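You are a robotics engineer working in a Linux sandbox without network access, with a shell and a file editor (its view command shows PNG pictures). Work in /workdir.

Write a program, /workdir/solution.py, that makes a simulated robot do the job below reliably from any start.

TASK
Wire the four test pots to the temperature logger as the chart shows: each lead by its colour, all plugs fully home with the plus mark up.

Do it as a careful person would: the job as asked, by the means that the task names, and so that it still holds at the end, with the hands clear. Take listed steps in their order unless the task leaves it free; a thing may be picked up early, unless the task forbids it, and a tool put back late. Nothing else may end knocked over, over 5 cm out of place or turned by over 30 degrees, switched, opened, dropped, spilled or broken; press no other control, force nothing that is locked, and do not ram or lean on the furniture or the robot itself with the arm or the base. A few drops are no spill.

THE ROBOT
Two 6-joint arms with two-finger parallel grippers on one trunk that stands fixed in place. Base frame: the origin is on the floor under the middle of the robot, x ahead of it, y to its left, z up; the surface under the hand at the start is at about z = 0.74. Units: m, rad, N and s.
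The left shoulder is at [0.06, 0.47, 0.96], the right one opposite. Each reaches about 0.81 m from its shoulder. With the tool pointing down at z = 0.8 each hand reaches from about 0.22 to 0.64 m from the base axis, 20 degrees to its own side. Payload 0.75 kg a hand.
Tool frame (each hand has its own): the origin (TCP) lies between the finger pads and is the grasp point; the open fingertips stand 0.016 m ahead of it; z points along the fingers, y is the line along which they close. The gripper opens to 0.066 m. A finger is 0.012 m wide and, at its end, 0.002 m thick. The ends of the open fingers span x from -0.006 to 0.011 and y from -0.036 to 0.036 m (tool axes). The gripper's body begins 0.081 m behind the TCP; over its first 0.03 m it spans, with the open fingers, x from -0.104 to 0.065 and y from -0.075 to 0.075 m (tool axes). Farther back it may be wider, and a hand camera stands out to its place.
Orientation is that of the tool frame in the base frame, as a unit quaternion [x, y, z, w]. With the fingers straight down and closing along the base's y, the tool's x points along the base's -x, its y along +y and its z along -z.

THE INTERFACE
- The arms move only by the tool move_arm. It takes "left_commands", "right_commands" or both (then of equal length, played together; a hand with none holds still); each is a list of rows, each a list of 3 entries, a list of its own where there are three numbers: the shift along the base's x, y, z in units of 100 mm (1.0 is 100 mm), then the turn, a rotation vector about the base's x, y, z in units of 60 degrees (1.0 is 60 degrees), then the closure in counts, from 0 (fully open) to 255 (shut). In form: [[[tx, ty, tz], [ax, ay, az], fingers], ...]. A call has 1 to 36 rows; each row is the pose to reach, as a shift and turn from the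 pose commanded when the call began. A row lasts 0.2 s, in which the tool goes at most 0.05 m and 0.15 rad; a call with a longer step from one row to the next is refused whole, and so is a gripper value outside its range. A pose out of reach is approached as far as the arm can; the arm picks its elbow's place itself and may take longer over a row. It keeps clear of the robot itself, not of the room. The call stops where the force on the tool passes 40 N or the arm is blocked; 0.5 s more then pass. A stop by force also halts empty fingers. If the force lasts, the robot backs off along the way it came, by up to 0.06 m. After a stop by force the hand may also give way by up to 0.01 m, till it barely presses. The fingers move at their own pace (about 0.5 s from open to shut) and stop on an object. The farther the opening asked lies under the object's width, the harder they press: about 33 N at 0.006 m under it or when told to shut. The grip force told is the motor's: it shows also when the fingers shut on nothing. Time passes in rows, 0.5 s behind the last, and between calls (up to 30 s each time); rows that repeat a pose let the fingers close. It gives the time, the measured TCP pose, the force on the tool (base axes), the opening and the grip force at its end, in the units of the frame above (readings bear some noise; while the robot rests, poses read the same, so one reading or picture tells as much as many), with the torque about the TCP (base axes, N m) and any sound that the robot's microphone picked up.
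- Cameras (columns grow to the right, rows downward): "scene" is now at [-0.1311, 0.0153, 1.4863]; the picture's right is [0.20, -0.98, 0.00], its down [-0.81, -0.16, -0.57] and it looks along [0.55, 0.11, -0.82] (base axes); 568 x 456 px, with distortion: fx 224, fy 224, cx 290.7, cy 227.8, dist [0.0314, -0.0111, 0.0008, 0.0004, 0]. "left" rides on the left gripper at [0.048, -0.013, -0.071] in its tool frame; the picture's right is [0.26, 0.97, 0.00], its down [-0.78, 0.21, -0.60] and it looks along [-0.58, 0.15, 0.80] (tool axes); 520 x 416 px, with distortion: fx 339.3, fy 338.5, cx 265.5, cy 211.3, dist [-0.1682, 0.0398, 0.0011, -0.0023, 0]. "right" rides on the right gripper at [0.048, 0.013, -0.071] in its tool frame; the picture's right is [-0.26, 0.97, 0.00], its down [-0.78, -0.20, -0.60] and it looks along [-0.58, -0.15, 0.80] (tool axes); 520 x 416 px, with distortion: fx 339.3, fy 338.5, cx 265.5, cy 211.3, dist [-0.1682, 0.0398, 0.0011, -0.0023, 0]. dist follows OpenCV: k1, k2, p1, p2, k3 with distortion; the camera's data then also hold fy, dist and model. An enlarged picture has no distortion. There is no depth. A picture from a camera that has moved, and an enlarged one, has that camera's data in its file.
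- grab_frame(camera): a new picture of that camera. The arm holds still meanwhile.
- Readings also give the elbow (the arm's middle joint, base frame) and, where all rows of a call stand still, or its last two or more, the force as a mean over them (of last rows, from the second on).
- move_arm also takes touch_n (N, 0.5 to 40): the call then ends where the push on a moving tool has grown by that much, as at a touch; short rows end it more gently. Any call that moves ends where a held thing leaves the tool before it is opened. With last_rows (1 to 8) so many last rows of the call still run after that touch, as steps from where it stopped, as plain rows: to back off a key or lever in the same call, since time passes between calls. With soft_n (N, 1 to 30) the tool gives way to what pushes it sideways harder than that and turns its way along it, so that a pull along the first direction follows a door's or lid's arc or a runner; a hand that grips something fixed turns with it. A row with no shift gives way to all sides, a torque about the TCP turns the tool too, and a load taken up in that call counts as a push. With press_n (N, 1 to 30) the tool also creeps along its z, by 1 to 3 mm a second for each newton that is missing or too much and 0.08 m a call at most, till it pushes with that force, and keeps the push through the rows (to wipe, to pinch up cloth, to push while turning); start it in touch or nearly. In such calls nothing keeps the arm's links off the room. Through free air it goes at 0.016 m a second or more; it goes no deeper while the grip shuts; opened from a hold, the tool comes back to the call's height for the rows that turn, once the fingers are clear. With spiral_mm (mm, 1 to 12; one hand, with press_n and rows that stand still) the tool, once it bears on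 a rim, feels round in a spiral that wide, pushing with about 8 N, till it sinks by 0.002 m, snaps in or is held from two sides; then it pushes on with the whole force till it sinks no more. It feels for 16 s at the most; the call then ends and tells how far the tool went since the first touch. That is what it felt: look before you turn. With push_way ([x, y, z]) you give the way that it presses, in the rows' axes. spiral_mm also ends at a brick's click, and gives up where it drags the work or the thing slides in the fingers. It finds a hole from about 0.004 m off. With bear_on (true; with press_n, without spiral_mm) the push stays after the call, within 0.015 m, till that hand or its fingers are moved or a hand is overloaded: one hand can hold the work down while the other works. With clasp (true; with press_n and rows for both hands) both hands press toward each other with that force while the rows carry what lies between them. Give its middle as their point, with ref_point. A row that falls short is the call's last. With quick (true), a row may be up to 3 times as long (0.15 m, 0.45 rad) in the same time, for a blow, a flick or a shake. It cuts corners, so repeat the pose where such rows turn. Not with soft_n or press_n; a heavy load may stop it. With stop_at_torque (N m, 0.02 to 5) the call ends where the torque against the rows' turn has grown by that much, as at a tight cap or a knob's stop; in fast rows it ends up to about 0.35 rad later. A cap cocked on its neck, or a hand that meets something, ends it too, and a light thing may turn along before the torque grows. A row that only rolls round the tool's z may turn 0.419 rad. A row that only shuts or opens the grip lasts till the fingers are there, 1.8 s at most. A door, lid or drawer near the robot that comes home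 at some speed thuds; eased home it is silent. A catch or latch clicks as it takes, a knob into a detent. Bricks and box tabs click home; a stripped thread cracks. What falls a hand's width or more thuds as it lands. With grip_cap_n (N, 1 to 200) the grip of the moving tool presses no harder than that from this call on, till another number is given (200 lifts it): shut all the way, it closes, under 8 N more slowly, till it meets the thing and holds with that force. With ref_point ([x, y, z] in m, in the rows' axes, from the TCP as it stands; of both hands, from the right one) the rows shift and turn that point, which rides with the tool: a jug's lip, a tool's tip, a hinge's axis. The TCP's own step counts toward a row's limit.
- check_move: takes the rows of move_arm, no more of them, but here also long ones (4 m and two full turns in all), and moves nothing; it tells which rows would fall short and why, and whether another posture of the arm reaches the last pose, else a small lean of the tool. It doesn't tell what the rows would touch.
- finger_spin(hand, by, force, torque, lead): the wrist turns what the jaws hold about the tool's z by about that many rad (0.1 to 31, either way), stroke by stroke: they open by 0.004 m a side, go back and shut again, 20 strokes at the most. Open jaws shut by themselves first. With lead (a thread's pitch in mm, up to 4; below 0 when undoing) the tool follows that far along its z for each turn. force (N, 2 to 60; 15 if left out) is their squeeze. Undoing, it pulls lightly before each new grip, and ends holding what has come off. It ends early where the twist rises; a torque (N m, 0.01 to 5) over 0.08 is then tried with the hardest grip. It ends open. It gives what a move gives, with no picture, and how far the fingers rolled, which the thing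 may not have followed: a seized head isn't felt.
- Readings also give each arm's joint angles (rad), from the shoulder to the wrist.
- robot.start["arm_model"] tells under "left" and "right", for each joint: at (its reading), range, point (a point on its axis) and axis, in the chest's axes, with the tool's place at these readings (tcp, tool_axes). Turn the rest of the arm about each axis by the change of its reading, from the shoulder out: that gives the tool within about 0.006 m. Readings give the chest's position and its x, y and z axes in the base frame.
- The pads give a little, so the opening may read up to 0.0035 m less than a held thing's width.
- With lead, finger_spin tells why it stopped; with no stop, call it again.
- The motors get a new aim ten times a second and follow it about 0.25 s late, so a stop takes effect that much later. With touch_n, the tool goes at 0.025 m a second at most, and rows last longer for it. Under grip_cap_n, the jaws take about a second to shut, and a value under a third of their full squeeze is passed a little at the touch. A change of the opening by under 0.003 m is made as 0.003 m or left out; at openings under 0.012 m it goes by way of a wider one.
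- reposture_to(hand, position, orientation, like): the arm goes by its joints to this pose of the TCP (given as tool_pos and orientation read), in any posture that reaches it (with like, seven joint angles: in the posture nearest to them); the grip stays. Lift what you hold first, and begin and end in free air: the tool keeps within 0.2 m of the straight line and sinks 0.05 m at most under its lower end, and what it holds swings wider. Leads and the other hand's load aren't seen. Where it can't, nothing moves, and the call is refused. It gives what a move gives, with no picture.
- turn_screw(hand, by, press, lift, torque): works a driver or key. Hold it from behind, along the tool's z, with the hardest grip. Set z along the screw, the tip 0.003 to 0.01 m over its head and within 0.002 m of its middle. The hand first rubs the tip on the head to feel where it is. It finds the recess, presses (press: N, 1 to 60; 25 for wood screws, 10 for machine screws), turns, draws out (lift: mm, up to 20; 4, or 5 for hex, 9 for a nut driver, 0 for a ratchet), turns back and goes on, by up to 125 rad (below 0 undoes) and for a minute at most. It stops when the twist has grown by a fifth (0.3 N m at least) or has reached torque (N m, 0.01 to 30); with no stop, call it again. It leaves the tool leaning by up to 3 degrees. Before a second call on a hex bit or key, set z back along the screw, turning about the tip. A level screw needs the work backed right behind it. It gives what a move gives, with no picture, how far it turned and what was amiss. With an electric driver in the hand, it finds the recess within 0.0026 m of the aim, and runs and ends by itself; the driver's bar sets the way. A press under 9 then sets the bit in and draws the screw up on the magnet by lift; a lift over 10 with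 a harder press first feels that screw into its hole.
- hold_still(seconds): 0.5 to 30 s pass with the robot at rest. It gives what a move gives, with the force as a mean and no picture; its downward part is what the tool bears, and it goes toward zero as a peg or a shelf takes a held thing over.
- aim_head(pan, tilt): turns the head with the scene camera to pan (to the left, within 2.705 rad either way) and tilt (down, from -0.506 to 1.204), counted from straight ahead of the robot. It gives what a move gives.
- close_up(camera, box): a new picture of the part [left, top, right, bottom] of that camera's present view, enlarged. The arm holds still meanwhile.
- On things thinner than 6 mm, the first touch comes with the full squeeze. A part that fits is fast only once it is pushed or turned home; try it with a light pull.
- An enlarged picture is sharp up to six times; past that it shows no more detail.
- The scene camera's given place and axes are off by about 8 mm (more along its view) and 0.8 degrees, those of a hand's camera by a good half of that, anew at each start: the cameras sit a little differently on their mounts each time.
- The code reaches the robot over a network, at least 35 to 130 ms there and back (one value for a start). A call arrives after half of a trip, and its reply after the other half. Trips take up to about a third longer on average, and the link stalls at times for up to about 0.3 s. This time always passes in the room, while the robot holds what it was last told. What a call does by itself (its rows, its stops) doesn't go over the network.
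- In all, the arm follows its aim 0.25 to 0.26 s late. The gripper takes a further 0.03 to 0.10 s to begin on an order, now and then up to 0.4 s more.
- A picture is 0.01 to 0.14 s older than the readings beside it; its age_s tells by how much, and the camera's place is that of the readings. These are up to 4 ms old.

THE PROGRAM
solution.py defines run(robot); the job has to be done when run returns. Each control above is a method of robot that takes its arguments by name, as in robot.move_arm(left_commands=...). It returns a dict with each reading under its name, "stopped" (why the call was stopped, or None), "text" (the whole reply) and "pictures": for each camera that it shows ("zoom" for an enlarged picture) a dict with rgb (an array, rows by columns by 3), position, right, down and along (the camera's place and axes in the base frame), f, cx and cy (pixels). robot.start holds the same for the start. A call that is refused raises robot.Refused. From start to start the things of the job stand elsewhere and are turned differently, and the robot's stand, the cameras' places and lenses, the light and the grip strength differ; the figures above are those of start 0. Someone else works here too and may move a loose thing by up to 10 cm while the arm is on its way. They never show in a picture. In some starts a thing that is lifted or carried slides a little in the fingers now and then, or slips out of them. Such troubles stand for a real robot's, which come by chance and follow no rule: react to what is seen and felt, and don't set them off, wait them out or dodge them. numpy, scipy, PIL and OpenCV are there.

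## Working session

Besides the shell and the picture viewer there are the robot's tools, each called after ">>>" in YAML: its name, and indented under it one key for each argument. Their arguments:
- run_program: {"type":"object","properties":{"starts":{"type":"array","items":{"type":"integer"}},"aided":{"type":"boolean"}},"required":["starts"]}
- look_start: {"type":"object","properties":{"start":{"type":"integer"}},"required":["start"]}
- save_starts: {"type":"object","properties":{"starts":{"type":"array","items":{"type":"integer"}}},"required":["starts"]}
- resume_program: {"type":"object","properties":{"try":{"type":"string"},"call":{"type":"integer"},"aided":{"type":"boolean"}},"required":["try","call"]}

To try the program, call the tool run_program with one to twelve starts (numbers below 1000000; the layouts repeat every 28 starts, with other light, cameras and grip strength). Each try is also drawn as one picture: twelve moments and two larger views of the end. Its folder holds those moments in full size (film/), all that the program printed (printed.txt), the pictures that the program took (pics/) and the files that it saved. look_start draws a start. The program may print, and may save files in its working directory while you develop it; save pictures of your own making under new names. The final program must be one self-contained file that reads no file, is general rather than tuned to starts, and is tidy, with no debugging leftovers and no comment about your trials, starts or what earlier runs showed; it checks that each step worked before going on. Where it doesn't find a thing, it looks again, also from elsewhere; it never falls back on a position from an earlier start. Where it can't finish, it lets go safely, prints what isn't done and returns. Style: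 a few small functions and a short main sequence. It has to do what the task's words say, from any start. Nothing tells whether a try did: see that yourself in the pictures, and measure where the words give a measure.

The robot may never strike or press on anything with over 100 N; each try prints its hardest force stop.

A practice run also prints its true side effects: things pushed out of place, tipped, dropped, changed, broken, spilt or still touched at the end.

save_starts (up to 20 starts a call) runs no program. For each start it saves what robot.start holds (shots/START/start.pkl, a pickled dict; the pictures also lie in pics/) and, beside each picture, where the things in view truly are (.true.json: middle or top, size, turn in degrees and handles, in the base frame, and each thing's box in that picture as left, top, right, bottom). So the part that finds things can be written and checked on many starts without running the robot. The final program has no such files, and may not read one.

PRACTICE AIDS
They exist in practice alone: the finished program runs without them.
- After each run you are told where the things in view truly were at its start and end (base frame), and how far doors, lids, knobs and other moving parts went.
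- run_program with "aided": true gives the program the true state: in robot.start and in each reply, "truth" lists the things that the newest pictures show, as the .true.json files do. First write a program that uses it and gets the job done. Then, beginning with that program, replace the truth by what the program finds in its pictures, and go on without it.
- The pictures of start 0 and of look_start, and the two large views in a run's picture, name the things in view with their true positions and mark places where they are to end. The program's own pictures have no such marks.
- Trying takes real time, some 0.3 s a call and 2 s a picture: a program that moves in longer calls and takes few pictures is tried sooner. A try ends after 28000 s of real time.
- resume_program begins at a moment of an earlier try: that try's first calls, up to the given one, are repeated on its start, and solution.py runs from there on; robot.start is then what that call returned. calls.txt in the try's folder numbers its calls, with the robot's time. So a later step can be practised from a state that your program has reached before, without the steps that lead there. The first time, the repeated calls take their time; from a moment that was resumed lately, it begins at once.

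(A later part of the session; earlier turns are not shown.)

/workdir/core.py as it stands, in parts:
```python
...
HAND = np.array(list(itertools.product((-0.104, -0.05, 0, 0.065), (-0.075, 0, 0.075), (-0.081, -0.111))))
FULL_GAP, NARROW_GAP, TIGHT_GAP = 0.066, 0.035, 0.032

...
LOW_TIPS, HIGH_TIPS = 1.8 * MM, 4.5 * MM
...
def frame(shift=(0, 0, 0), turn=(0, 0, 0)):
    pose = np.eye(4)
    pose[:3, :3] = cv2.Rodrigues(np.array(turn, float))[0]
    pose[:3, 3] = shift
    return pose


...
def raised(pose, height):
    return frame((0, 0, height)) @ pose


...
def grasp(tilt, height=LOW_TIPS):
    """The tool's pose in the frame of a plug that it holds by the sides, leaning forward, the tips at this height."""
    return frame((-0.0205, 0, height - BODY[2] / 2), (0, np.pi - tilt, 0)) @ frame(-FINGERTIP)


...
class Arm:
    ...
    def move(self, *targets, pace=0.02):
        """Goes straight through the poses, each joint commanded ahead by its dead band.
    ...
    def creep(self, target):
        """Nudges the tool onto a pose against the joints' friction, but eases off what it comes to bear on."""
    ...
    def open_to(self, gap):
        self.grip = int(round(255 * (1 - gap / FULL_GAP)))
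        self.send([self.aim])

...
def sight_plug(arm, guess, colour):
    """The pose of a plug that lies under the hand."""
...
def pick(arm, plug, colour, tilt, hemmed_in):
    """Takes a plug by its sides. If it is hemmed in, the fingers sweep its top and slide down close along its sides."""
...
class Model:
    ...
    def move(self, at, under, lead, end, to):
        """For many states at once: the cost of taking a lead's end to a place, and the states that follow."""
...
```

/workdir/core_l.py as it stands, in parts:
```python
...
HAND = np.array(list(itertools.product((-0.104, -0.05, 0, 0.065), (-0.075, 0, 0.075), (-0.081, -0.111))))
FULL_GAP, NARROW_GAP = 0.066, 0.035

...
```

```bash
cd /workdir && sed -n 700,1060p core.py
```

```text
             + blue([0.04], pots, [0.07, 0.08]) - blue([-0.012, -0.03], logger, [0])
             - blue([0], [-0.125, 0.125], [0.01, 0.03, 0.05]))
    return frame(places.reshape(-1, 3)[score.argmax()] + [0, 0, SOCKET_HEIGHT])


def find_row(eye):
    """The pose of the row of sockets, in the middle of the logger's front."""
    guess = blue_row(View(eye.lens))
    view = eye.zoom(guess[:3, 3], 6)
    pose = find_logger(view, guess @ frame((0, ROW["CH 2"], 0)), 45, (40, 3))
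    left, right = (view.at_height(apply(pose, (0, y - ROW["CH 2"], 0)), TABLE + SOCKET_HEIGHT) for y in (0.1, -0.1))
    return frame((left + right) / 2, (0, 0, np.arctan2(right[0] - left[0], left[1] - right[1])))


def flat_chart(view):
    """The colours of the chart's leads from top to bottom, and the chart seen squarely, with 60 pixels to a line."""
    hsv, bars = hsv_of(view.rgb), {}
    for colour, tint in COLOURS.items():
        labels, _, _, sizes = blobs(tinted(hsv, *tint))
        if sizes[:, 0].max(initial=0) < 80:
            raise Setback(f"the chart's {colour} lead is not in view")
        rows, columns = np.nonzero(labels == 1 + sizes[:, 0].argmax())
        ends = np.array([columns.min(), columns.max()])
        bars[colour] = np.c_[ends, np.polyval(np.polyfit(columns, rows, 1), ends)]
    colours = sorted(bars, key=lambda colour: bars[colour][0, 1])
    square = np.array([(x, 37.0 + 60 * line) for line in range(4) for x in (120, 370)])
    warp = cv2.findHomography(np.vstack([bars[colour] for colour in colours]), square)[0]
    return colours, cv2.warpPerspective(view.rgb[..., 0], warp, (490, 240))


def pair_off(prints, labels):
    """For each piece of print the name of the label that shows the same."""
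    def likeness(names):
        return sum(cv2.matchTemplate(labels[name], piece, cv2.TM_CCOEFF_NORMED).max()
                   for name, piece in zip(names, prints))

    second, best = sorted(itertools.permutations(labels), key=likeness)[-2:]
    if likeness(best) - likeness(second) < 0.12:
        raise Setback("the chart is hard to read")
    return best


def read_chart(eye, row):
    """For each colour the pot and the channel that the chart joins with it."""
    colours, chart = flat_chart(eye.zoom(apply(row, (0.26, 0, 0.12)), 3.2))
    around, z = np.meshgrid(np.arange(1, -1, -0.0155), np.arange(90, 35, -0.7))
    wall = np.stack([75 - 45 * np.cos(around), 45 * np.sin(around), z], -1) * MM
    number = face_grid(np.eye(4), (-28, -4), (10, 34), 0.44)
    pots, channels = {}, {}
    for middle in (0.25, 0, -0.25):
        view = eye.zoom(apply(row, (0.05, middle, 0.03)), 5)
        for name in (name for name in ROW if abs(ROW[name] - middle) < 0.1):
            labels, points = (pots, wall) if middle else (channels, number)
            labels[name] = view.sample(apply(row, points + [0, ROW[name], 0]))[..., 0]
    lines = np.split(chart, 4)
    return dict(zip(colours, zip(pair_off([line[14:46, 12:110] for line in lines], pots),
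                                 pair_off([line[12:48, 440:468] for line in lines], channels))))


class Bench:
    """The sockets and the chart, and the table as the head camera last showed it."""

    def __init__(self, robot, gaze):
        self.eye, self.gaze = Camera(robot, "scene"), None
        self.turn_head(gaze)
        self.row = find_row(self.eye)
        self.chart = read_chart(self.eye, self.row)
        self.sockets = {name: self.row @ frame((0, y, 0)) for name, y in ROW.items()}
        self.grid = table_grid((0.18, self.row[0, 3] + 0.06), (-0.6, 0.7), GRID)

    def turn_head(self, gaze):
        if gaze != self.gaze:
            self.eye.robot.aim_head(pan=gaze[0], tilt=gaze[1])
            self.eye.look()
            self.gaze = gaze

    def survey(self, gaze):
        """Maps the table: how strongly each place shows each colour, how bare it is, and where the robot hides it."""
        self.turn_head(gaze)
        self.tiles = [self.eye.zoom((self.row[0, 3] - 0.13, y, TABLE), 3.8) for y in (0.42, 0.05, -0.32)]
        self.read_map()

    def read_map(self):
        rgb = np.max([tile.sample(self.grid) for tile in self.tiles], 0) / np.median(self.show(self.grid), (0, 1))
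        hue, saturation, value = cv2.split(cv2.cvtColor(rgb.astype(np.float32), cv2.COLOR_RGB2HSV))
        self.tints = {colour: np.clip(saturation / least, 0, 1) * np.clip(2.2 - 1.6 * abs(hue - own) / spread, 0, 1)
                      for colour, (own, spread, least) in COLOURS.items()}
        self.bare = 1 - np.max([*self.tints.values(), np.clip(3 - 4 * value, 0, 1)], 0)
        shade = cv2.morphologyEx((value < 0.6).astype(np.uint8), cv2.MORPH_OPEN, np.ones((3, 41)))
        self.hidden = ndimage.binary_dilation(shade, iterations=2) & (self.grid[..., 0] < 0.35)

    def show(self, grid):
        rgb = np.max([tile.sample(grid) for tile in self.tiles], 0)
        x, y, _ = np.moveaxis(apply(inv(self.row), grid), 2, 0)
        rgb[(rgb.max(2) == 0) | (x > -0.006) & (abs(y) < 0.35)] = np.median(rgb, (0, 1))
        return rgb

    def tile(self, pose):
        return min(self.tiles, key=lambda view: norm(view.project(pose[:3, 3]) / view.rgb.shape[1::-1] - 0.5))

    def loose(self, colour, count):
        """The plugs of this colour that lie on the table, from left to right."""
        plugs = spot_plugs(self.show, self.grid, colour, np.arange(0, 360, 10) * DEG)
        return sorted(plugs[:count], key=lambda plug: -plug[1, 3])

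    def holds(self, name, colour):
        """Whether a plug of this colour is at the socket."""
        x, y = np.mgrid[-55:12, -26:27]
        top = apply(self.sockets[name], np.stack([x * MM, y * MM, np.full(x.shape, BODY[2] / 2)], -1))
        tint = tinted(hsv_of(self.tile(self.sockets[name]).sample(top)), *COLOURS[colour])
        return ndimage.uniform_filter(tint.astype(float), (28, 18), mode="constant").max() > 0.7

    def clash(self, tool):
        """How far the box around the hand's body would reach into the room of logger or pots."""
        x, y, z = apply(inv(self.row) @ tool, HAND).T
        fronts = np.min([0.38 - abs(y), x + 0.005, 0.07 - z], 0)
        pots = np.min([0.38 - abs(y), abs(y) - 0.13, x - 0.02, 0.118 - z], 0)
        return max(fronts.max(), pots.max(), 0)

    def cell(self, point):
        """The cell of the map in which a point shows."""
        place = self.tile(frame(point)).at_height(point, self.grid[0, 0, 2])
        return np.clip(np.round((place - self.grid[0, 0])[:2] / GRID), 1, np.array(self.bare.shape) - 2).astype(int)

    def trace(self, colour, plugs):
        """The cells of the map along a lead, from the one plug's front to the other's."""
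        toll = np.where(self.hidden, 2, 41 - 40 * self.tints[colour] + 400 * self.bare ** 2)
        toll[:, [0, -1]] = 1e4
        fronts, middles, tails = ([self.cell(apply(plug, (x, 0, 0))) for plug in plugs] for x in (0, MIDDLE[0], -TAIL))
        for middle in middles:
            cv2.circle(toll, middle[::-1].tolist(), int(0.024 / GRID), 1e3, -1)
        first, last = (np.linspace(*ends, int(TAIL / GRID)).round().astype(int) for ends in zip(fronts, tails))
        return np.vstack([first, cheapest_way(toll, *tails), last[::-1]])


# ---------------------------------------------------------------- handling

def get_bearings(arm, bench, back):
    """Looks at the whole logger with the hand camera, to relate this arm to the head camera."""
    side = np.sign(arm.points[1, 1])
    stand = bench.row @ frame((-back, 0.035 * side, 0.10), (0, 0, -15 * DEG * side))
    arm.move(stand @ frame(turn=(0, 135 * DEG, 0)), pace=0.03)
    socket = bench.sockets["CH 2"]
    seen = find_logger(arm.zoom(socket[:3, 3], 1), socket, 80, (20, 4))
    arm.shift = arm.level(seen, socket) @ inv(socket)


def sight_plug(arm, guess, colour):
    """The pose of a plug that lies under the hand."""
    x, y, _ = middle = apply(guess, MIDDLE)
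    view = arm.zoom(middle, 1.4)
    grid = table_grid((x - 0.06, x + 0.06), (y - 0.06, y + 0.06), 1.5 * MM) + [0, 0, middle[2] - TABLE - BODY[2] / 2]
    near = [plug for plug in spot_plugs(view.sample, grid, colour, yaw(guess) + np.arange(-15, 16, 5) * DEG)
            if norm(apply(plug, MIDDLE) - middle) < 0.025]
    if not near:
        raise Setback(f"the {colour} plug is not where it was")
    seen, plus = fit_plug(view, near[0], colour, (8, 8, 5, 2, 2, 6))
    if not plus:
        raise Setback(f"the {colour} plug doesn't show its plus mark")
    return frame(apply(seen, MIDDLE), (0, 0, yaw(seen))) @ frame(-MIDDLE)


def sight_held(arm, colour):
    """Finds how the plug sits in the fingers; gives the picture that shows it."""
    view = arm.zoom(apply(arm.pose @ arm.held, (0.004, 0, 0.004)), 1.6)
    plug, plus = fit_plug(view, arm.pose @ arm.held, colour, (3, 1, 2, 1, 5, 1))
    if not plus:
        raise Setback(f"the {colour} plug sits badly in the fingers")
    arm.held = inv(arm.pose) @ plug
    view.cover(apply(plug, np.vstack([SHELL, [(PIN, y, 2.5 * MM) for y in (-0.008, 0.008)]])))
    return view


def check_grip(arm, colour):
    """Makes sure that the fingers hold the plug well; if they caught another lead too, slides the plug away from it."""
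    view = sight_held(arm, colour)
    plug, cords = arm.pose @ arm.held, other_leads(view, colour)

    def covered(aside):
        return (cv2.erode(view.silhouette(apply(plug, SHELL + [0, aside, 0])), disc(7)) & cords).sum()

    if covered(0) > 40 or arm.gap > BODY[1] + 0.5 * MM:
        clear = plug @ frame((0, 3 * min((-0.01, 0.01), key=covered), 0)) @ inv(arm.held)
        arm.move(raised(clear, 0.005))
        arm.creep(clear)
        raise Setback(f"the fingers caught something along with the {colour} plug")
    if apply(inv(arm.held), FINGERTIP)[2] > 0.5 * MM:
        raise Setback(f"the fingers hold the {colour} plug too high up")


def pick(arm, plug, colour, tilt, hemmed_in):
    """Takes a plug by its sides. If it is hemmed in, the fingers sweep its top and slide down close along its sides."""
    tips = HIGH_TIPS if hemmed_in else LOW_TIPS
    hold, top = grasp(tilt, tips), BODY[2] + MM - tips
    arm.move(plug @ frame((-0.01, 0, 0.05)) @ hold, pace=0.03)
    for height in (0.032, 0.02):
        plug = sight_plug(arm, plug, colour)
        arm.move(raised(plug, height) @ hold)
    arm.open_to(NARROW_GAP)
    plug = sight_plug(arm, plug, colour)
    if hemmed_in:
        arm.open_to(BODY[1] / 2)
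    arm.move(raised(plug, 0.014) @ hold)
    arm.creep(raised(plug, top) @ hold)
    if hemmed_in:
        arm.open_to(TIGHT_GAP)
    arm.creep(plug @ hold)
    with contextlib.suppress(Setback):
        arm.open_to(0)
    if not -2.5 * MM < arm.gap - BODY[1] < 5 * MM:
        raise Setback(f"the fingers did not close on the {colour} plug's sides")
    arm.held = inv(hold) @ frame((hold @ inv(arm.pose) @ plug)[:3, 3] * [1, 0, 1])
    check_grip(arm, colour)


def carry(arm, goal, row):
    """Brings the held plug to a pose, low and behind the plugs that are already in; turns back if it snags."""
    start = arm.pose @ arm.held
    start = row @ frame((min(0, -0.075 - (inv(row) @ start)[0, 3]), 0, 0)) @ inv(row) @ start
    lift, over = (raised(pose, row[2, 3] + 0.018 - pose[2, 3]) for pose in (start, goal))
    first = raised(start, min(0.018, lift[2, 3] - start[2, 3]))
    try:
        arm.move(*(pose @ inv(arm.held) for pose in (first, lift, over, goal)))
    except Setback:
        arm.move(frame(0.6 * offset(arm.pose @ arm.held, lift)[:3]) @ arm.pose)
        raise


def put_down(arm, spot, row):
    carry(arm, raised(spot, 0.015), row)
    arm.creep(spot @ inv(arm.held))


def set_aside(arm, bench):
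    """If the fingers hold a plug in the air, lays it on the table where it is, clear of the sockets."""
    if arm.held is None or arm.gap < 0.02:
        return
    row = arm.shift @ bench.row
    plug = inv(row) @ arm.pose @ arm.held
    place = min(plug[0, 3], -0.075), plug[1, 3], BODY[2] / 2 - SOCKET_HEIGHT
    if plug[2, 3] > place[2] + 0.012:
        with contextlib.suppress(Setback):
            put_down(arm, row @ frame(place, (0, 0, yaw(plug))), row)


def sight_socket(arm, colour, name, guess):
    """The pose of the socket that lies ahead of the held plug."""
    seen, _ = find_socket(sight_held(arm, colour), guess, name, 22 if name.startswith("CH") else 35, (8, 2.5))
    return arm.level(seen, guess)


def line_up(arm, colour, socket, stands, doubt):
    """Brings the pins before the holes, looking again at each distance; gives the socket's pose."""
    for stand in stands:
        arm.move(socket @ frame((-stand, 0, 0)) @ inv(arm.held), pace=0.005)
        view = sight_held(arm, colour)
        with contextlib.suppress(Setback):
            socket = fit_holes(view, socket, (doubt, 2, 2, 0.1, 0.1, 0.1))
    return socket


def depth(arm, socket):
    return (inv(socket) @ arm.pose @ arm.held)[0, 3]


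def feed_in(arm, socket):
    """Feeds the pins into the holes in small steps, each of which steers against the error that the last one left."""
    stalls = 0
    for _ in range(16):
        x, y, z = (inv(socket) @ arm.pose @ arm.held)[:3, 3]
        if x > -0.0115 or stalls > 2:
            break
        arm.nudge(socket[:3, :3] @ (1.5 * MM, -0.6 * y, -0.6 * z))
        stalls += x > -0.0155 and depth(arm, socket) < x + 0.6 * MM


def press_home(arm, socket):
    """Pushes straight on, harder and harder as long as the pins have entered; tells whether the plug snapped in."""
    start = depth(arm, socket)
    for force in np.arange(3.5, 32, 3.5):
        if start < MM - PIN or force > 12 and depth(arm, socket) < start + 1.2 * MM:
            break
        with contextlib.suppress(Setback):
            arm.push(socket @ frame((depth(arm, socket) + MM, 0, 0)), force)
        if "snap" in arm.heard:
            return True
    return False


def draw_out(arm, socket):
    """Pulls the pins straight out of the holes."""
    for force in np.arange(1, 24, 2):
        if depth(arm, socket) > -0.016:
            arm.push(socket @ frame((depth(arm, socket) - 2 * MM, 0, 0)), -force)
    arm.glide(arm.joints)


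def plug_in(arm, bench, colour, name):
    """Brings the held plug before its socket, lines it up and presses it home."""
    guess = arm.shift @ bench.sockets[name]
    stand = guess @ frame((-STAND_OFF, arm.mount[1, 3], -0.004))
    carry(arm, stand, arm.shift @ bench.row)

    def look_from(aside):
        if aside.any():
            arm.move(stand @ frame(aside) @ inv(arm.held))
        return sight_socket(arm, colour, name, guess)

    socket = first_to_work(look_from, np.array([(0, 0, 0), (0, 0, -12), (0, 15, -12), (0, -15, -12)]) * MM)
    stands, doubt = (0.06, 0.04, 0.029, 0.022), 2
    for y, z in AIMS:
        try:
            socket = line_up(arm, colour, socket, stands, doubt)
            feed_in(arm, socket @ frame((0, y, z)))
            touch = depth(arm, socket)
            if press_home(arm, socket):
                return
            if depth(arm, socket) < touch + 1.2 * MM:
                socket, doubt = socket @ frame((touch + PIN - 0.3 * MM, 0, 0)), 0.1
            stands = (0.042, 0.03, 0.023)
        finally:
            if "snap" not in arm.heard and arm.gap > 0.02:
                draw_out(arm, socket)
    raise Setback(f"the {colour} plug did not go into {name}")


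def let_go(arm):
    """Takes all load off the hand, opens it and draws it up and away."""
    arm.held = None
    arm.glide(arm.joints)
    arm.open_to(max(0.04, arm.gap))
    back = 0.04 * (arm.pose[0, 3] > 0.38)
    arm.move(frame((-back / 8, 0, 0.025)) @ arm.pose, frame((-back, 0, 0.07)) @ arm.pose)
    arm.grip = 0
    arm.park()


# ---------------------------------------------------------------- leads

class Lead:
    """A lead's sockets and plugs from left to right.

    Its ends are `home` when they are done, `loose` when they can be taken, and `stuck` when they are part way in.
    """

    def __init__(self, bench, colour):
        self.colour = colour
        self.names = sorted(bench.chart[colour], key=ROW.get, reverse=True)
        self.goals = [bench.sockets[name] for name in self.names]
        self.home, self.failures = set(), np.zeros((2, 2, len(TILTS)))

    def find(self, bench):
        """Looks up both plugs on the bench and follows the lead between them; tells whether they are there."""
        held = [end for end in (0, 1) if bench.holds(self.names[end], self.colour)]
        self.home &= set(held)
        plugs = bench.loose(self.colour, 2 - len(self.home))
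        self.stuck = [end for end in held if end not in self.home][:2 - len(self.home) - len(plugs)]
        lying = [end for end in (0, 1) if end not in self.home and end not in self.stuck]
        plugs = dict(zip(lying, plugs))
        self.ends = [plugs.get(end, self.goals[end] @ frame((-0.006 * (end in self.stuck), 0, 0))) for end in (0, 1)]
        self.loose = self.stuck + lying if len(plugs) == len(lying) else []
```

```bash
cd /workdir && sed -n 1060,1385p core.py; cat stub.py; cat exp6.py
```

```text
        self.loose = self.stuck + lying if len(plugs) == len(lying) else []
        self.cells = bench.trace(self.colour, self.ends)
        if len(plugs) == 2 and cv2.contourArea(self.cells.astype(np.float32), True) < 0:
            self.ends, self.cells = self.ends[::-1], self.cells[::-1]
        cells = self.cells[np.linspace(TAIL / GRID, len(self.cells) - 1 - TAIL / GRID, 2 * len(LOOP)).astype(int)]
        whole = len(self.cells) * GRID > 0.25 or bench.hidden[tuple(cells.T)].any()
        self.line = bench.grid[tuple(cells.T)][:, :2] if whole else None
        return len(plugs) == len(lying)

    def meets(self, other, where):
        """The places along this lead and the other, from 0 to 1, at which they meet within a part of the map."""
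        meeting = (norm(self.cells[:, None] - other.cells, axis=2) < 2.5) & where[tuple(self.cells.T)][:, None]
        return np.argwhere(meeting) / [len(self.cells), len(other.cells)]


def courses(plugs):
    """For pairs of plugs, as (x, y, heading), the lead between them, bent as little as may be from its loop at rest."""
    share = (np.arange(len(LOOP)) + 0.5) / len(LOOP)
    give = np.minimum.outer(share, share) - np.outer(share, share)
    tails = along(plugs, [-TAIL])[:, :, 0]
    headings = rest = LOOP + plugs[..., 2] @ [1 - share, share]
    for _ in range(10):
        steps = -LEAD / len(LOOP) * np.stack([np.cos(headings), np.sin(headings)], -1)
        slopes = steps[..., ::-1] * [-1, 1]
        miss = tails[:, 1] - tails[:, 0] - steps.sum(1) + (slopes * (headings - rest)[..., None]).sum(1)
        pull = np.linalg.solve(slopes.swapaxes(1, 2) @ give @ slopes + 1e-6 * np.eye(2), miss[..., None])
        headings = (headings + rest + (give @ slopes @ pull)[..., 0]) / 2
    return tails[:, :1] + np.cumsum(np.repeat(steps / 2, 2, 1), 1)


def along(plugs, xs):
    """Points on the axes of plugs that are given as (x, y, heading)."""
    return plugs[..., None, :2] + np.stack([np.cos(plugs[..., 2:]) * xs, np.sin(plugs[..., 2:]) * xs], -1)


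class Shapes:
    """The ways in which a lead may lie between two of some places, and how these bear on each other.

    touch[shape, shape]: whether they overlap.  room[shape, place]: how far the shape keeps from a plug there.
    side[shape, place]: whether the shape has a strand to the left (1) and to the right (2) of the place.
    """

    def __init__(self, plugs, lines, places):
        bodies, body = along(plugs, [0.002, -0.012, -0.026, -0.04]), [0.004, 0.011, 0.011, 0.002]
        self.points = points = (np.hstack([bodies[:, 0], lines, bodies[:, 1, ::-1]]) @ [1, 1j]).astype(np.complex64)
        widths = np.r_[body, np.zeros(lines.shape[1]), body[::-1]].astype(np.float32)
        grips = (along(places, [-0.028, -0.014, 0]) @ [1, 1j]).astype(np.complex64)
        self.room = np.transpose([np.min([(abs(points - at) - widths).min(1) for at in grip], 0) for grip in grips])
        self.touch, self.side = np.zeros((len(plugs),) * 2, bool), np.zeros(self.room.shape, np.uint8)
        ends, middles = along(plugs, [-0.014])[:, :, 0], grips[:, 1]
        for x in np.arange(0.15, 0.6, 0.015):
            strip = np.where(abs(points.real - x) < 0.0075, points.imag, np.nan)
            left, right = np.fmax.reduce(strip, 1), np.fmin.reduce(strip, 1)
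            self.touch |= (left[:, None] > right) & (right[:, None] < left)
            here = abs(middles.real - x) < 0.0076
            aside = np.c_[left, right, np.where(ends[..., 0] < x, ends[..., 1], np.nan)][..., None] - middles.imag[here]
            self.side[:, here] = (aside > 0).any(1) + 2 * (aside < 0).any(1)

    def crossings(self, shape):
        """How often each shape crosses this one."""
        def parts(start, end, one, other):
            way = (end - start).conj()
            return ((way * (one - start)).imag > 0) != ((way * (other - start)).imag > 0)

        pieces = self.points[:, :-1], self.points[:, 1:]
        return sum((parts(*piece, *pieces) & parts(*pieces, *piece)).sum(1)
                   for piece in itertools.pairwise(self.points[shape]))


def across(side, other_side):
    """Whether a strand of a lead runs between places on these sides of it."""
    return (side != other_side) & (side | other_side == 3)


# ---------------------------------------------------------------- planning

class Model:
    """Foresees what moves cost. A state tells at which places each lead's plugs are, and which lead lies under which.

    The places are the sockets (0 to 7), where the plugs are now (8 to 15), and the spots on the table.
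    `strains` tells for each place how awkward it is to hold a plug there, as it is and at each of the TURNS.
    """

    def __init__(self, leads, poses, strains, lifters):
        places = np.array([(*pose[:2, 3], yaw(pose)) for pose in poses])
        self.start = np.arange(8).reshape(4, 2) + [[8 * (end in lead.loose) for end in (0, 1)] for lead in leads]
        self.lifters, self.xs, self.loose = lifters, places[:, 0], np.arange(len(places)) >= 8
        zones = (places[16:, 1] + 0.45) // 0.08 * 2 + (places[16:, 0] > 0.335)
        self.kinds = np.r_[[0] * 8, [1] * 8, 2 + zones].astype(int)
        self.apart, leftward = norm(places[:, None, :2] - places[:, :2], axis=2), places[:, None, 1] - places[:, 1]
        allowed = self.allowed_pairs(leftward)
        stretch = (np.maximum(self.apart - 0.22, 0) / 0.13) ** 2 * (self.loose[:, None] | self.loose)
        self.stretch = np.where(allowed, stretch, np.inf)
        turned = np.digitize(self.apart, TURNING_SPANS) * np.where(leftward > 0, 1, -1) * self.loose[:, None]
        turned[self.start, self.start[:, ::-1]] = 0
        self.lay_out(leads, places, allowed, np.where(turned, np.r_[0, TURNS][turned], places[:, 2:]))
        strain = (strains[:, :, None] + strains[:, 0]).min((3, 4))[np.arange(len(places))[:, None], turned]
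        self.effort = np.where(strain < 25, 1 + strain / 8 + self.apart[:, None] / 2, np.inf)
        self.effort[:8] = self.effort[..., 8:16] = np.inf
        self.ahead = np.array([self.costs_ahead(index) for index in range(len(leads))])

    def allowed_pairs(self, leftward):
        """At which two places a lead's left and right plug may be."""
        both_loose = self.loose[:, None] & self.loose
        allowed = (self.apart > 0.055) & (self.apart < SPAN) & (leftward > 0.025 + 0.03 * both_loose)
        allowed[1:16:2] = allowed[:, 0:16:2] = False
        allowed[tuple(self.start.T)] = allowed[range(0, 8, 2), range(1, 8, 2)] = True
        return allowed

    def lay_out(self, leads, places, allowed, headings):
        """Works out a lead's shape for each allowed pair of places; those seen on the table are taken as they are."""
        pairs = np.argwhere(allowed)
        self.shape = np.cumsum(allowed).reshape(allowed.shape) - 1
        plugs = np.dstack([places[pairs, :2], headings[pairs, pairs[:, ::-1]]])
        lines = courses(plugs)
        for lead, pair in zip(leads, self.start):
            if lead.line is not None:
                lines[self.shape[tuple(pair)]] = lead.line
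        self.shapes = Shapes(plugs, lines, places)
        self.now = self.shape[tuple(self.start.T)]
        self.crosses_once = [self.shapes.crossings(shape) == 1 for shape in self.now]
        self.crowding = (np.maximum(0.045 - self.shapes.room, 0) / 0.016) ** 2 * self.loose

    def costs_ahead(self, index):
        """For each pair of places, what it would cost to wire a lead from there if it were alone."""
        costs = np.full(self.apart.shape, np.inf)
        costs[2 * index, 2 * index + 1] = 0
        for _ in range(8):
            onward = costs + self.stretch
            costs = np.min([costs, (self.effort + onward.T).min(2), (self.effort + onward).min(2).T], 0)
        if np.isinf(costs[tuple(self.start[index])]):
            costs[:], costs[tuple(self.start[index])] = np.inf, 0
        return costs

    def options(self, at, lead, end):
        """The states and places for which taking a lead's end there is no great detour."""
        onward = np.swapaxes(self.ahead[lead] + self.stretch, 1, end)[at[:, lead, 1 - end]]
        now = self.ahead[lead, at[:, lead, 0], at[:, lead, 1], None]
        return np.nonzero(self.effort[at[:, lead, end], at[:, lead, 1 - end]] + onward < now + 4)

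    def move(self, at, under, lead, end, to):
        """For many states at once: the cost of taking a lead's end to a place, and the states that follow."""
        was, partner = at[:, lead, end], at[:, lead, 1 - end]
        before, side = self.shape[at[..., 0], at[..., 1]], self.shapes.side
        at, under = at.copy(), under.copy()
        at[:, lead, end] = to
        pair = tuple(at[:, lead].T)
        shape, cost = self.shape[pair], self.effort[was, partner, to] + self.stretch[pair]
        back = np.maximum(self.xs[was] - np.minimum(self.xs[to], self.xs[0] - STAND_OFF), 0)
        for other in (other for other in range(4) if other != lead):
            theirs, plugs = before[:, other], at[:, other].T
            below, above, touch = under[:, lead, other], under[:, other, lead], self.shapes.touch[shape, theirs]
            passes = across(side[theirs, was], side[theirs, to])
            sweeps = (across(side[before[:, lead], plugs], side[shape, plugs]) & self.loose[plugs]).any(0)
            parts = self.lifters[was, other] & (theirs == self.now[other]) & self.crosses_once[other][shape]
            unhooks = below & above & parts
            hooks = below & (passes | sweeps) & ~unhooks
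            linked = hooks | below & above & ~unhooks
            at_stake = 0.4 + self.loose[plugs].any(0) + self.loose[partner]
            nears, leaves = self.crowding[shape, plugs], self.crowding[before[:, lead], plugs]
            shove = np.clip(back + SAFE_FROM_EDGE - self.xs[plugs], 0, back)
            cost += self.crowding[theirs, was] + self.crowding[theirs, to] + 0.4 * sweeps + unhooks * nears.sum(0)
            cost += (0.6 * nears + 20 * shove * (nears + leaves + sweeps)).sum(0)
            cost += at_stake * (6 * hooks + 4 * (linked & ~touch) + below * (0.3 + 6 * self.apart[was, to]))
            under[:, lead, other], under[:, other, lead] = below & (touch | linked | unhooks), linked | touch & ~below
        return cost, at, under


def best_of_each(groups, scores, count):
    """The indices of the `count` lowest scores in each group."""
    order = np.lexsort((scores, groups))
    return order[np.arange(len(order)) - np.searchsorted(groups[order], groups[order]) < count]


def shortlist(model, cost, at, under, bound, width=300, margin=12):
    """The indices of the most promising states at each stage of the work, no two of them alike."""
    ahead = model.ahead[range(4), at[..., 0], at[..., 1]]
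    hindrance = under * (ahead[:, :, None] > 0) * (1.5 + 2 * (ahead[:, None] == 0) + 4 * under.swapaxes(1, 2))
    guess = cost + ahead.sum(1) + hindrance.sum((1, 2))
    stages = np.ceil(ahead.sum(1) / 1.2).astype(int)
    leading = np.full(stages.max(initial=0) + 1, bound)
    np.minimum.at(leading, stages, guess + margin)
    keep = np.flatnonzero(guess < np.minimum.accumulate(leading)[stages])
    kinds = np.c_[model.kinds[at[keep]].reshape(-1, 8), under[keep].reshape(-1, 16)]
    keep = keep[best_of_each(kinds @ 2 ** np.r_[0:40:5, 40:56], guess[keep], 1)]
    return keep[best_of_each(stages[keep], guess[keep], width)]


def best_plan(model, under, used):
    """The cheapest series of moves as rows of (lead, end, place), by a beam search; `used` weighs on repeats."""
    cost, at, under, plans = np.zeros(1), model.start[None], under[None], np.zeros((1, 0, 3), int)
    best, least = [], np.inf
    while len(at) and plans.shape[1] < 26:
        options = []
        for lead, end in itertools.product(range(4), (0, 1)):
            states, to = model.options(at, lead, end)
            more, *after = model.move(at[states], under[states], lead, end, to)
            after = cost[states] + more + 2 * used[lead, end, to], *after
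            keep = shortlist(model, *after, least)
            moves = np.outer(to[keep], (0, 0, 1)) + (lead, end, 0)
            options.append([values[keep] for values in after] + [np.hstack([plans[states[keep]], moves[:, None]])])
        options = [np.concatenate(values) for values in zip(*options)]
        keep = shortlist(model, *options[:3], least)
        cost, at, under, plans = (values[keep] for values in options)
        if len(at) and (at[0] < 8).all():
            best, least = plans[0], cost[0]
    return best


class Planner:
    """Chooses the moves, so that no lead is hooked round another or laid onto a loose plug."""

    def __init__(self, arms, bench, leads):
        self.arms, self.bench, self.leads = arms, bench, leads
        widths = np.array([ROW[lead.names[0]] - ROW[lead.names[1]] for lead in self.leads])
        self.under = widths[:, None] < widths - 0.05
        self.spots = [frame((x, y + 0.02 * (line % 2), TABLE + BODY[2] / 2)) for y in np.arange(-0.44, 0.56, 0.04)
                      for line, x in enumerate(np.arange(bench.row[0, 3] - 0.08, 0.28, -0.045))]
        self.spot_strains = [self.strains(spot) for spot in self.spots]
        self.used = np.zeros((4, 2, 16 + len(self.spots)))

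    def survey(self):
        for gaze in GAZES:
            self.bench.survey(gaze)
            if all([lead.find(self.bench) for lead in self.leads]):
                break

    def strains(self, plug):
        """For a plug as it is and at each of the TURNS, and for each arm and tilt: how awkward it is to hold it."""
        at_socket = plug[2, 3] > TABLE + SOCKET_HEIGHT / 2
        poses = [plug] + [frame(apply(plug, MIDDLE), (0, 0, turn)) @ frame(-MIDDLE) for turn in TURNS]
        strains = [[[arm.strain(arm.shift @ tool) + self.bench.clash(tool) / MM for tool in tools] for arm in self.arms]
                   for tools in ([pose @ grasp(tilt) for tilt in TILTS] for pose in poses)]
        return np.where(at_socket & (abs(TILTS / DEG - 29) > 8), np.inf, strains + ((TILTS / DEG - 26) / 12) ** 2)

    def layers(self):
        """Notes which lead lies under which; gives for each place the leads from which a plug there can be unhooked."""
        bench, lifters = self.bench, np.zeros((16 + len(self.spots), 4), bool)
        for (a, lead), (b, other) in itertools.permutations(enumerate(self.leads), 2):
            lower = lead.meets(other, (bench.tints[other.colour] > 0.7) & ~bench.hidden)
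            upper = other.meets(lead, (bench.tints[lead.colour] > 0.7) & ~bench.hidden)[:, ::-1]
            self.under[a, b] = len(lower) or self.under[a, b] and len(lead.meets(other, bench.hidden))
            outer_lower, outer_upper = (abs(places - 0.5).sum(1) for places in (lower, upper))
            if len(upper) and outer_upper.max() > outer_lower.max(initial=0) - 0.03:
                lifters[8 + 2 * a + (upper[outer_upper.argmax(), 0] > 0.5), b] = True
        return lifters

    def next_move(self):
        """The first move of the best plan, or None if there is nothing more that can be done."""
        poses = [pose for lead in self.leads for pose in lead.goals]
        poses += [pose for lead in self.leads for pose in lead.ends]
        strains = np.array([self.strains(pose) for pose in poses] + self.spot_strains)
        failures = np.vstack([lead.failures for lead in self.leads])
        strains[8:16, 0] += 2 * failures + 2 * failures.sum(2, keepdims=True) + failures.sum((1, 2), keepdims=True)
        model = Model(self.leads, poses + self.spots, strains, self.layers())
        plan = best_plan(model, self.under, self.used)
        if len(plan) == 0 or failures.sum() > 8:
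            return None
        index, end, to = plan[0]
        was = model.start[index, end]
        self.used[index, end, to] += to > 7
        side, tilt = np.unravel_index((strains[was, 0] + strains[to, 0]).argmin(), failures.shape[1:])
        room = np.delete(model.shapes.room[model.now, was], index).min()
        hemmed_in = room < 0.024 or model.apart[tuple(model.start[index])] < 0.035
        under = model.move(model.start[None], self.under[None], index, end, np.array([to]))[2][0]
        return Move(self.leads[index], end, self.spots[to - 16] if to > 7 else None, side, tilt, hemmed_in, under)


# ---------------------------------------------------------------- the job

def move_plug(arm, bench, move):
    """Takes one end of a lead to a spot on the table or, without one, into its socket."""
    lead, end = move.lead, move.end
    pick(arm, arm.shift @ lead.ends[end], lead.colour, TILTS[move.tilt], move.hemmed_in)
    if end in lead.stuck:
        draw_out(arm, arm.pose @ arm.held)
    if move.spot is None:
        plug_in(arm, bench, lead.colour, lead.names[end])
        lead.home.add(end)
    else:
        put_down(arm, arm.shift @ move.spot, arm.shift @ bench.row)


def size_up(robot, arms):
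    """Finds the sockets, reads the chart and relates both arms to them."""
    for arm in arms:
        arm.calibrate()
        arm.park()
    bench = first_to_work(lambda gaze: Bench(robot, gaze), GAZES)
    for arm in arms:
        first_to_work(lambda back: get_bearings(arm, bench, back), (0.125, 0.15, 0.11))
        arm.park()
    return bench


def wire_up(arms, bench, leads):
    """Makes one move after the other, and looks at the table again after each."""
    planner = Planner(arms, bench, leads)
    planner.survey()
    for move in itertools.islice(iter(planner.next_move, None), MOST_MOVES):
        arm = arms[move.side]
        try:
            move_plug(arm, bench, move)
            move.lead.failures[:], planner.under = 0, move.under
        except Setback as setback:
            print(f"trying again: {setback}")
            move.lead.failures[move.end, move.side, move.tilt] += 1
            set_aside(arm, bench)
        first_to_work(let_go, 3 * [arm])
        planner.survey()


def run(robot):
    arms, bench, leads = [Arm(robot, side) for side in ("left", "right")], None, []
    try:
        bench = size_up(robot, arms)
        leads = [Lead(bench, colour) for colour in bench.chart]
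        wire_up(arms, bench, leads)
    except Exception as trouble:
        print(f"broken off: {trouble}")
        for arm in arms:
                set_aside(arm, bench)
                let_go(arm)
    still_open = sorted(set(ROW) - {lead.names[end] for lead in leads for end in lead.home})
    print(f"not done: no plug is home in {', '.join(still_open)}" if still_open else "all eight plugs are home")
import sys; sys.path.insert(0,'/workdir')
import core, dbg
from rec import Rec
def run(robot):
    robot=Rec(robot); dbg.hook(robot); core.run(robot)
import sys; sys.path.insert(0,'/workdir')
import core, dbg
from rec import Rec
def run(robot):
    robot=Rec(robot); dbg.hook(robot)
    p=core.pick; core.pick=lambda arm,plug,colour,tilt,h: p(arm,plug,colour,tilt,True)
    core.run(robot)
```

```bash
cd /workdir && python - <<'E'
s=open('core.py').read()
old=s[s.index('def pick(arm, plug, colour, tilt, hemmed_in):'):s.index('    with contextlib.suppress(Setback):\n        arm.open_to(0)')]
new='''def pick(arm, plug, colour, tilt, hemmed_in):
    """Takes a plug by its sides, higher up if it is hemmed in."""
    hold = grasp(tilt, HIGH_TIPS if hemmed_in else LOW_TIPS)
    arm.move(plug @ frame((-0.01, 0, 0.05)) @ hold, pace=0.03)
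    for height in (0.032, 0.02):
        plug = sight_plug(arm, plug, colour)
        arm.move(raised(plug, height) @ hold)
    arm.open_to(NARROW_GAP)
    plug = sight_plug(arm, plug, colour)
    arm.move(raised(plug, 0.014) @ hold)
    for height in (0.012, 0):
        arm.creep(raised(plug, height) @ hold)
'''
s=s.replace(old,new).replace('FULL_GAP, NARROW_GAP, TIGHT_GAP = 0.066, 0.035, 0.032','FULL_GAP, NARROW_GAP = 0.066, 0.035')
open('core.py','w').write(s)
E
sed -n '/^def pick/,/^def carry/p' core_l.py; sed -n '/^def pick/,/^def carry/p' core.py; grep -n TIGHT core.py; cat dbg.py; cp stub.py solution.py
```

```text
def pick(arm, plug, colour, hold):
    """Takes a plug by its sides."""
    arm.move(plug @ frame((-0.01, 0, 0.05)) @ hold, pace=0.03)
    for height in (0.032, 0.02):
        plug = sight_plug(arm, plug, colour)
        arm.move(raised(plug, height) @ hold)
    arm.open_to(NARROW_GAP)
    plug = sight_plug(arm, plug, colour)
    arm.move(raised(plug, 0.014) @ hold)
    for height in (0.012, 0):
        arm.creep(raised(plug, height) @ hold)
    with contextlib.suppress(Setback):
        arm.open_to(0)
    if abs(arm.gap - BODY[1] + MM) > 1.5 * MM:
        raise Setback(f"the fingers did not close on the {colour} plug's sides")
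    arm.held = inv(hold) @ frame((hold @ inv(arm.pose) @ plug)[:3, 3] * [1, 0, 1])
    sight_held(arm, colour)
    if apply(inv(arm.held), FINGERTIP)[2] > 0.5 * MM:
        raise Setback(f"the fingers hold the {colour} plug too high up")


def carry(arm, goal, row):
def pick(arm, plug, colour, tilt, hemmed_in):
    """Takes a plug by its sides, higher up if it is hemmed in."""
    hold = grasp(tilt, HIGH_TIPS if hemmed_in else LOW_TIPS)
    arm.move(plug @ frame((-0.01, 0, 0.05)) @ hold, pace=0.03)
    for height in (0.032, 0.02):
        plug = sight_plug(arm, plug, colour)
        arm.move(raised(plug, height) @ hold)
    arm.open_to(NARROW_GAP)
    plug = sight_plug(arm, plug, colour)
    arm.move(raised(plug, 0.014) @ hold)
    for height in (0.012, 0):
        arm.creep(raised(plug, height) @ hold)
    with contextlib.suppress(Setback):
        arm.open_to(0)
    if not -2.5 * MM < arm.gap - BODY[1] < 5 * MM:
        raise Setback(f"the fingers did not close on the {colour} plug's sides")
    arm.held = inv(hold) @ frame((hold @ inv(arm.pose) @ plug)[:3, 3] * [1, 0, 1])
    check_grip(arm, colour)


def carry(arm, goal, row):
"""development only: overlays and printing"""
import core, cv2, numpy as np, os, sys
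from core import *
np.set_printoptions(precision=1,suppress=True,linewidth=200)
def show(T): v=offset(np.eye(4),T); return f'{v[:3]*1000} {v[3:]/DEG}'
OUT='ov'; count=[0]; LOG=[None]; ROBOT=[None]
def log(*a):
    if LOG[0] is None: LOG[0]=open('log.txt','w')
    print(f'#{ROBOT[0].n}',*a,file=LOG[0],flush=True)
def save(im,tag):
    os.makedirs(OUT,exist_ok=True); count[0]+=1
    cv2.imwrite(f'{OUT}/{ROBOT[0].n:03d}{tag}.jpg',im[::-1,::-1,::-1] if im.shape[1]<=520 else im[...,::-1],[1,90])
def P(p): return tuple(int(round(v*16)) for v in p)
def draw_plug(im,view,pose,col=(255,0,0)):
    pts=view.project(apply(pose,SHELL)); h=cv2.convexHull(np.round(pts*16).astype(np.int32))
    cv2.polylines(im,[h],True,col,1,cv2.LINE_AA,4)
    for m in (PLUS,MINUS,(PIN,0.0055,0),(PIN,-0.0055,0)): cv2.circle(im,P(view.project(apply(pose,m))),32,col,1,cv2.LINE_AA,4)
state={}; surveys=[]
import pickle
def unders(p,u): return ','.join(f'{p.leads[a].colour[0]}<{p.leads[b].colour[0]}' for a,b in np.argwhere(u))
def plan_text(p):
    s=state['model']; at,u=s.start[None],p.under[None]; o=[]; tot=0
    for l,e,to in state['plan']:
        c,at,u=s.move(at,u,l,e,np.array([to])); q=p.spots[max(to-16,0)]; tot+=c[0]
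        o.append(f"{p.leads[l].colour[0]}{'LR'[e]}>"+('*' if to<8 else f'{q[0,3]*100:.0f},{q[1,3]*100:.0f}')+(f'({c[0]:.1f})' if c[0]>3 else ''))
    return f'c{tot:.1f} '+' '.join(o)
def wrap(obj,name,after=None,before=None):
    if not hasattr(obj,name): return
    f=getattr(obj,name)
    def g(*a,**k):
        if before: before(*a,**k)
        try: r=f(*a,**k)
        except Setback as e:
            log(name,'FAILED',e); raise
        if after: after(r,*a,**k)
        return r
    setattr(obj,name,g)
def hook(robot):
    ROBOT[0]=robot; LOG[0]=None; surveys.clear()
    if state.get('hooked'): return
    state['hooked']=True
    f0,s0=core.fit_plug,core.find_socket
    def fit_plug(view,guess,colour,*a,**k):
        im=view.rgb.copy(); hand=im.shape[1]<=520
        try: r=f0(view,guess,colour,*a,**k)
        except Setback:
            draw_plug(im,view,guess,(0,0,255)); save(im,'plugfail'); raise
        if hand: draw_plug(im,view,r[0]); save(im,'plug'); state['plug']=(view,r[0])
        if not r[1]: log('  no plus')
        return r
    def find_socket(view,guess,socket,*a,**k):
        im=view.rgb.copy(); im[view.clear==0,2]//=2
        def draw(p,col):
            for m in core.marks_of(socket): cv2.circle(im,P(view.project(apply(p,(0,m[0]*MM,m[1]*MM)))),32,col,1,cv2.LINE_AA,4)
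        mine=state.get('plug',(None,))[0] is view
        try: r=s0(view,guess,socket,*a,**k)
        except Setback:
            if mine: log('   sock none','at',show(inv(guess)@state['plug'][1]))
            draw(guess,(0,0,255)); save(im,'sockfail'); raise
        if im.shape[1]<=520: log('   sock',r[1],show(inv(guess)@r[0]),*(['at',show(inv(r[0])@state['plug'][1])] if mine else []))
        draw(r[0],(255,0,0)); save(im,'sock'); return r
    core.fit_plug=fit_plug; core.find_socket=find_socket
    h0=core.fit_holes
    def fit_holes(view,guess,*a,**k):
        im=view.rgb.copy(); im[view.clear==0,2]//=2
        def draw(p,col):
            for y,z,area,_ in HOLES:
                t=np.linspace(0,6.28,9); r=np.sqrt(area/np.pi)
                for q in view.project(apply(p,np.c_[0*t,y+r*np.cos(t),r*np.sin(t)]*MM)): cv2.circle(im,P(q),8,col,1,cv2.LINE_AA,4)
        try: r=h0(view,guess,*a,**k)
        except Setback:
            log('   holes none','at',show(inv(guess)@state['plug'][1])); draw(guess,(0,0,255)); save(im,'holesfail'); raise
        log('   holes',(inv(guess)@r)[:3,3]*1000,'at',show(inv(r)@state['plug'][1])); state['sock']=r
        draw(r,(255,0,0)); save(im,'holes'); return r
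    core.fit_holes=fit_holes
    wrap(core,'get_bearings',lambda r,arm,*a: log('bearings',arm.side,(arm.shift[:3,3]*1000),'err',arm.error/DEG,'mount',(arm.mount-arm.given_mount)[:3,3]*1000))
    wrap(core,'read_chart',lambda r,*a: log('chart',r))
    wrap(core,'sight_plug',lambda r,arm,guess,*a: log('   plug',(inv(guess)@r)[:3,3]*1000,round(yaw(inv(guess)@r)/DEG),'q',arm.joints[2:5].round(2).tolist()))
    def b(arm,plug,colour,tilt,h): hold=state['hold']=grasp(tilt,HIGH_TIPS if h else LOW_TIPS); log(' pick',arm.side,colour,round(np.arctan2(hold[0,2],-hold[2,2])/DEG),'tip',round(apply(hold,FINGERTIP)[2]*1000+6.35,1))
    wrap(core,'pick',lambda r,arm,*a: log('  held',show(state['hold']@arm.held),'gap',arm.gap),b)
    def b(arm,bench,colour,name,*a): log(' plug_in',name)
    wrap(core,'plug_in',lambda r,*a: log(' HOME'),b)
    def a_(_,arm,r): state['s']=r; log('  entered',show(inv(r)@arm.pose@arm.held),arm.force,'held',show(state['hold']@arm.held),'q',arm.joints[2:5].round(2).tolist())
    wrap(core,'feed_in',a_)
    def b(arm,socket): state['s']=socket; log('  draw_out')
    wrap(core,'draw_out',None,b)
    def a_(r,arm,*a):
        log('   push',round(float(a[1]),1),show(inv(state['s'])@arm.pose@arm.held),arm.force,arm.heard)
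    wrap(core.Arm,'push',a_)
    def a_(r,arm,*a):
        if arm.heard and 'snap' not in arm.heard: log('  HEARD',arm.heard)
    wrap(core.Arm,'send',a_)
    wrap(core,'put_down',lambda r,arm,spot,*a: log('  put',show(inv(spot)@arm.pose@arm.held),arm.force))
    def a_(r,p,*a):
        if r:
            lead,end,spot=r[:3]
            log('PLAN',f'[{unders(p,p.under)}]',f'n{len(state["plan"])}',plan_text(p))
            log('MOVE',lead.colour,lead.names[end],'from',(lead.ends[end][:2,3]*1000).round(),round(yaw(lead.ends[end])/DEG),'to','socket' if spot is None else (spot[:2,3]*1000).round(),*(['STUCK'] if lead.stuck else []),*(['hemmed'] if r.hemmed_in else []))
        state.pop('model',None); draw_map(p.bench,p.leads,r); surveys.append((ROBOT[0].n,p.bench.row,[dict(t.__dict__) for t in p.bench.tiles])); pickle.dump(surveys,open('surveys.pkl','wb'))
    wrap(core.Planner,'next_move',a_)
    wrap(core,'best_plan',lambda r,m,*a: state.update(model=m,plan=r),lambda *a: state.pop('model',None))
    wrap(core.Arm,'reposture',lambda r,arm,aim: log('   REPOSTURE',arm.joints[2:].round(2).tolist(),offset(arm.forward(aim)[0],arm.pose)[:3]*1000,arm.stopped))
    def a_(r,lead,*a):
        if not r: log('MISSING',lead.colour)
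    wrap(core.Lead,'find',a_)
    def b(arm,t,*a): state['c']=(ROBOT[0].n,offset(arm.pose,t)[:3]*1000)
    wrap(core.Arm,'creep',lambda r,arm,t: log('   creep',ROBOT[0].n-state['c'][0],state['c'][1],offset(arm.pose,t)[:3]*1000,arm.force),b)
    wrap(core,'sight_held'); wrap(core,'sight_socket')
def draw_map(bench,leads,move=None):
    g=table_grid((0.2,0.6),(-0.5,0.6),1.4*MM)
    im=np.max([t.sample(g) for t in bench.tiles],0)[::-1,::-1].copy()
    px=lambda p: P(((g[0,-1,1]-p[1])/1.4/MM,(g[-1,0,0]-p[0])/1.4/MM))
    def box(T,col): cv2.polylines(im,[np.array([px(apply(T,(x,y,0))) for x,y in ((0,.0125),(.015,0),(0,-.0125),(-.034,-.0125),(-.034,.0125))])],True,col,1,cv2.LINE_AA,4)
    for l in leads:
        for e in l.loose: box(l.ends[e],(0,0,0))
    if move:
        l,e,spot=move[:3]; to=l.goals[e] if spot is None else spot
        box(to,(255,0,0)); cv2.line(im,px(l.ends[e][:3,3]),px(to[:3,3]),(255,0,0),1,cv2.LINE_AA,4)
    cv2.putText(im,str(ROBOT[0].n),(4,16),0,0.55,(255,0,0),1); save(im,'map')
```

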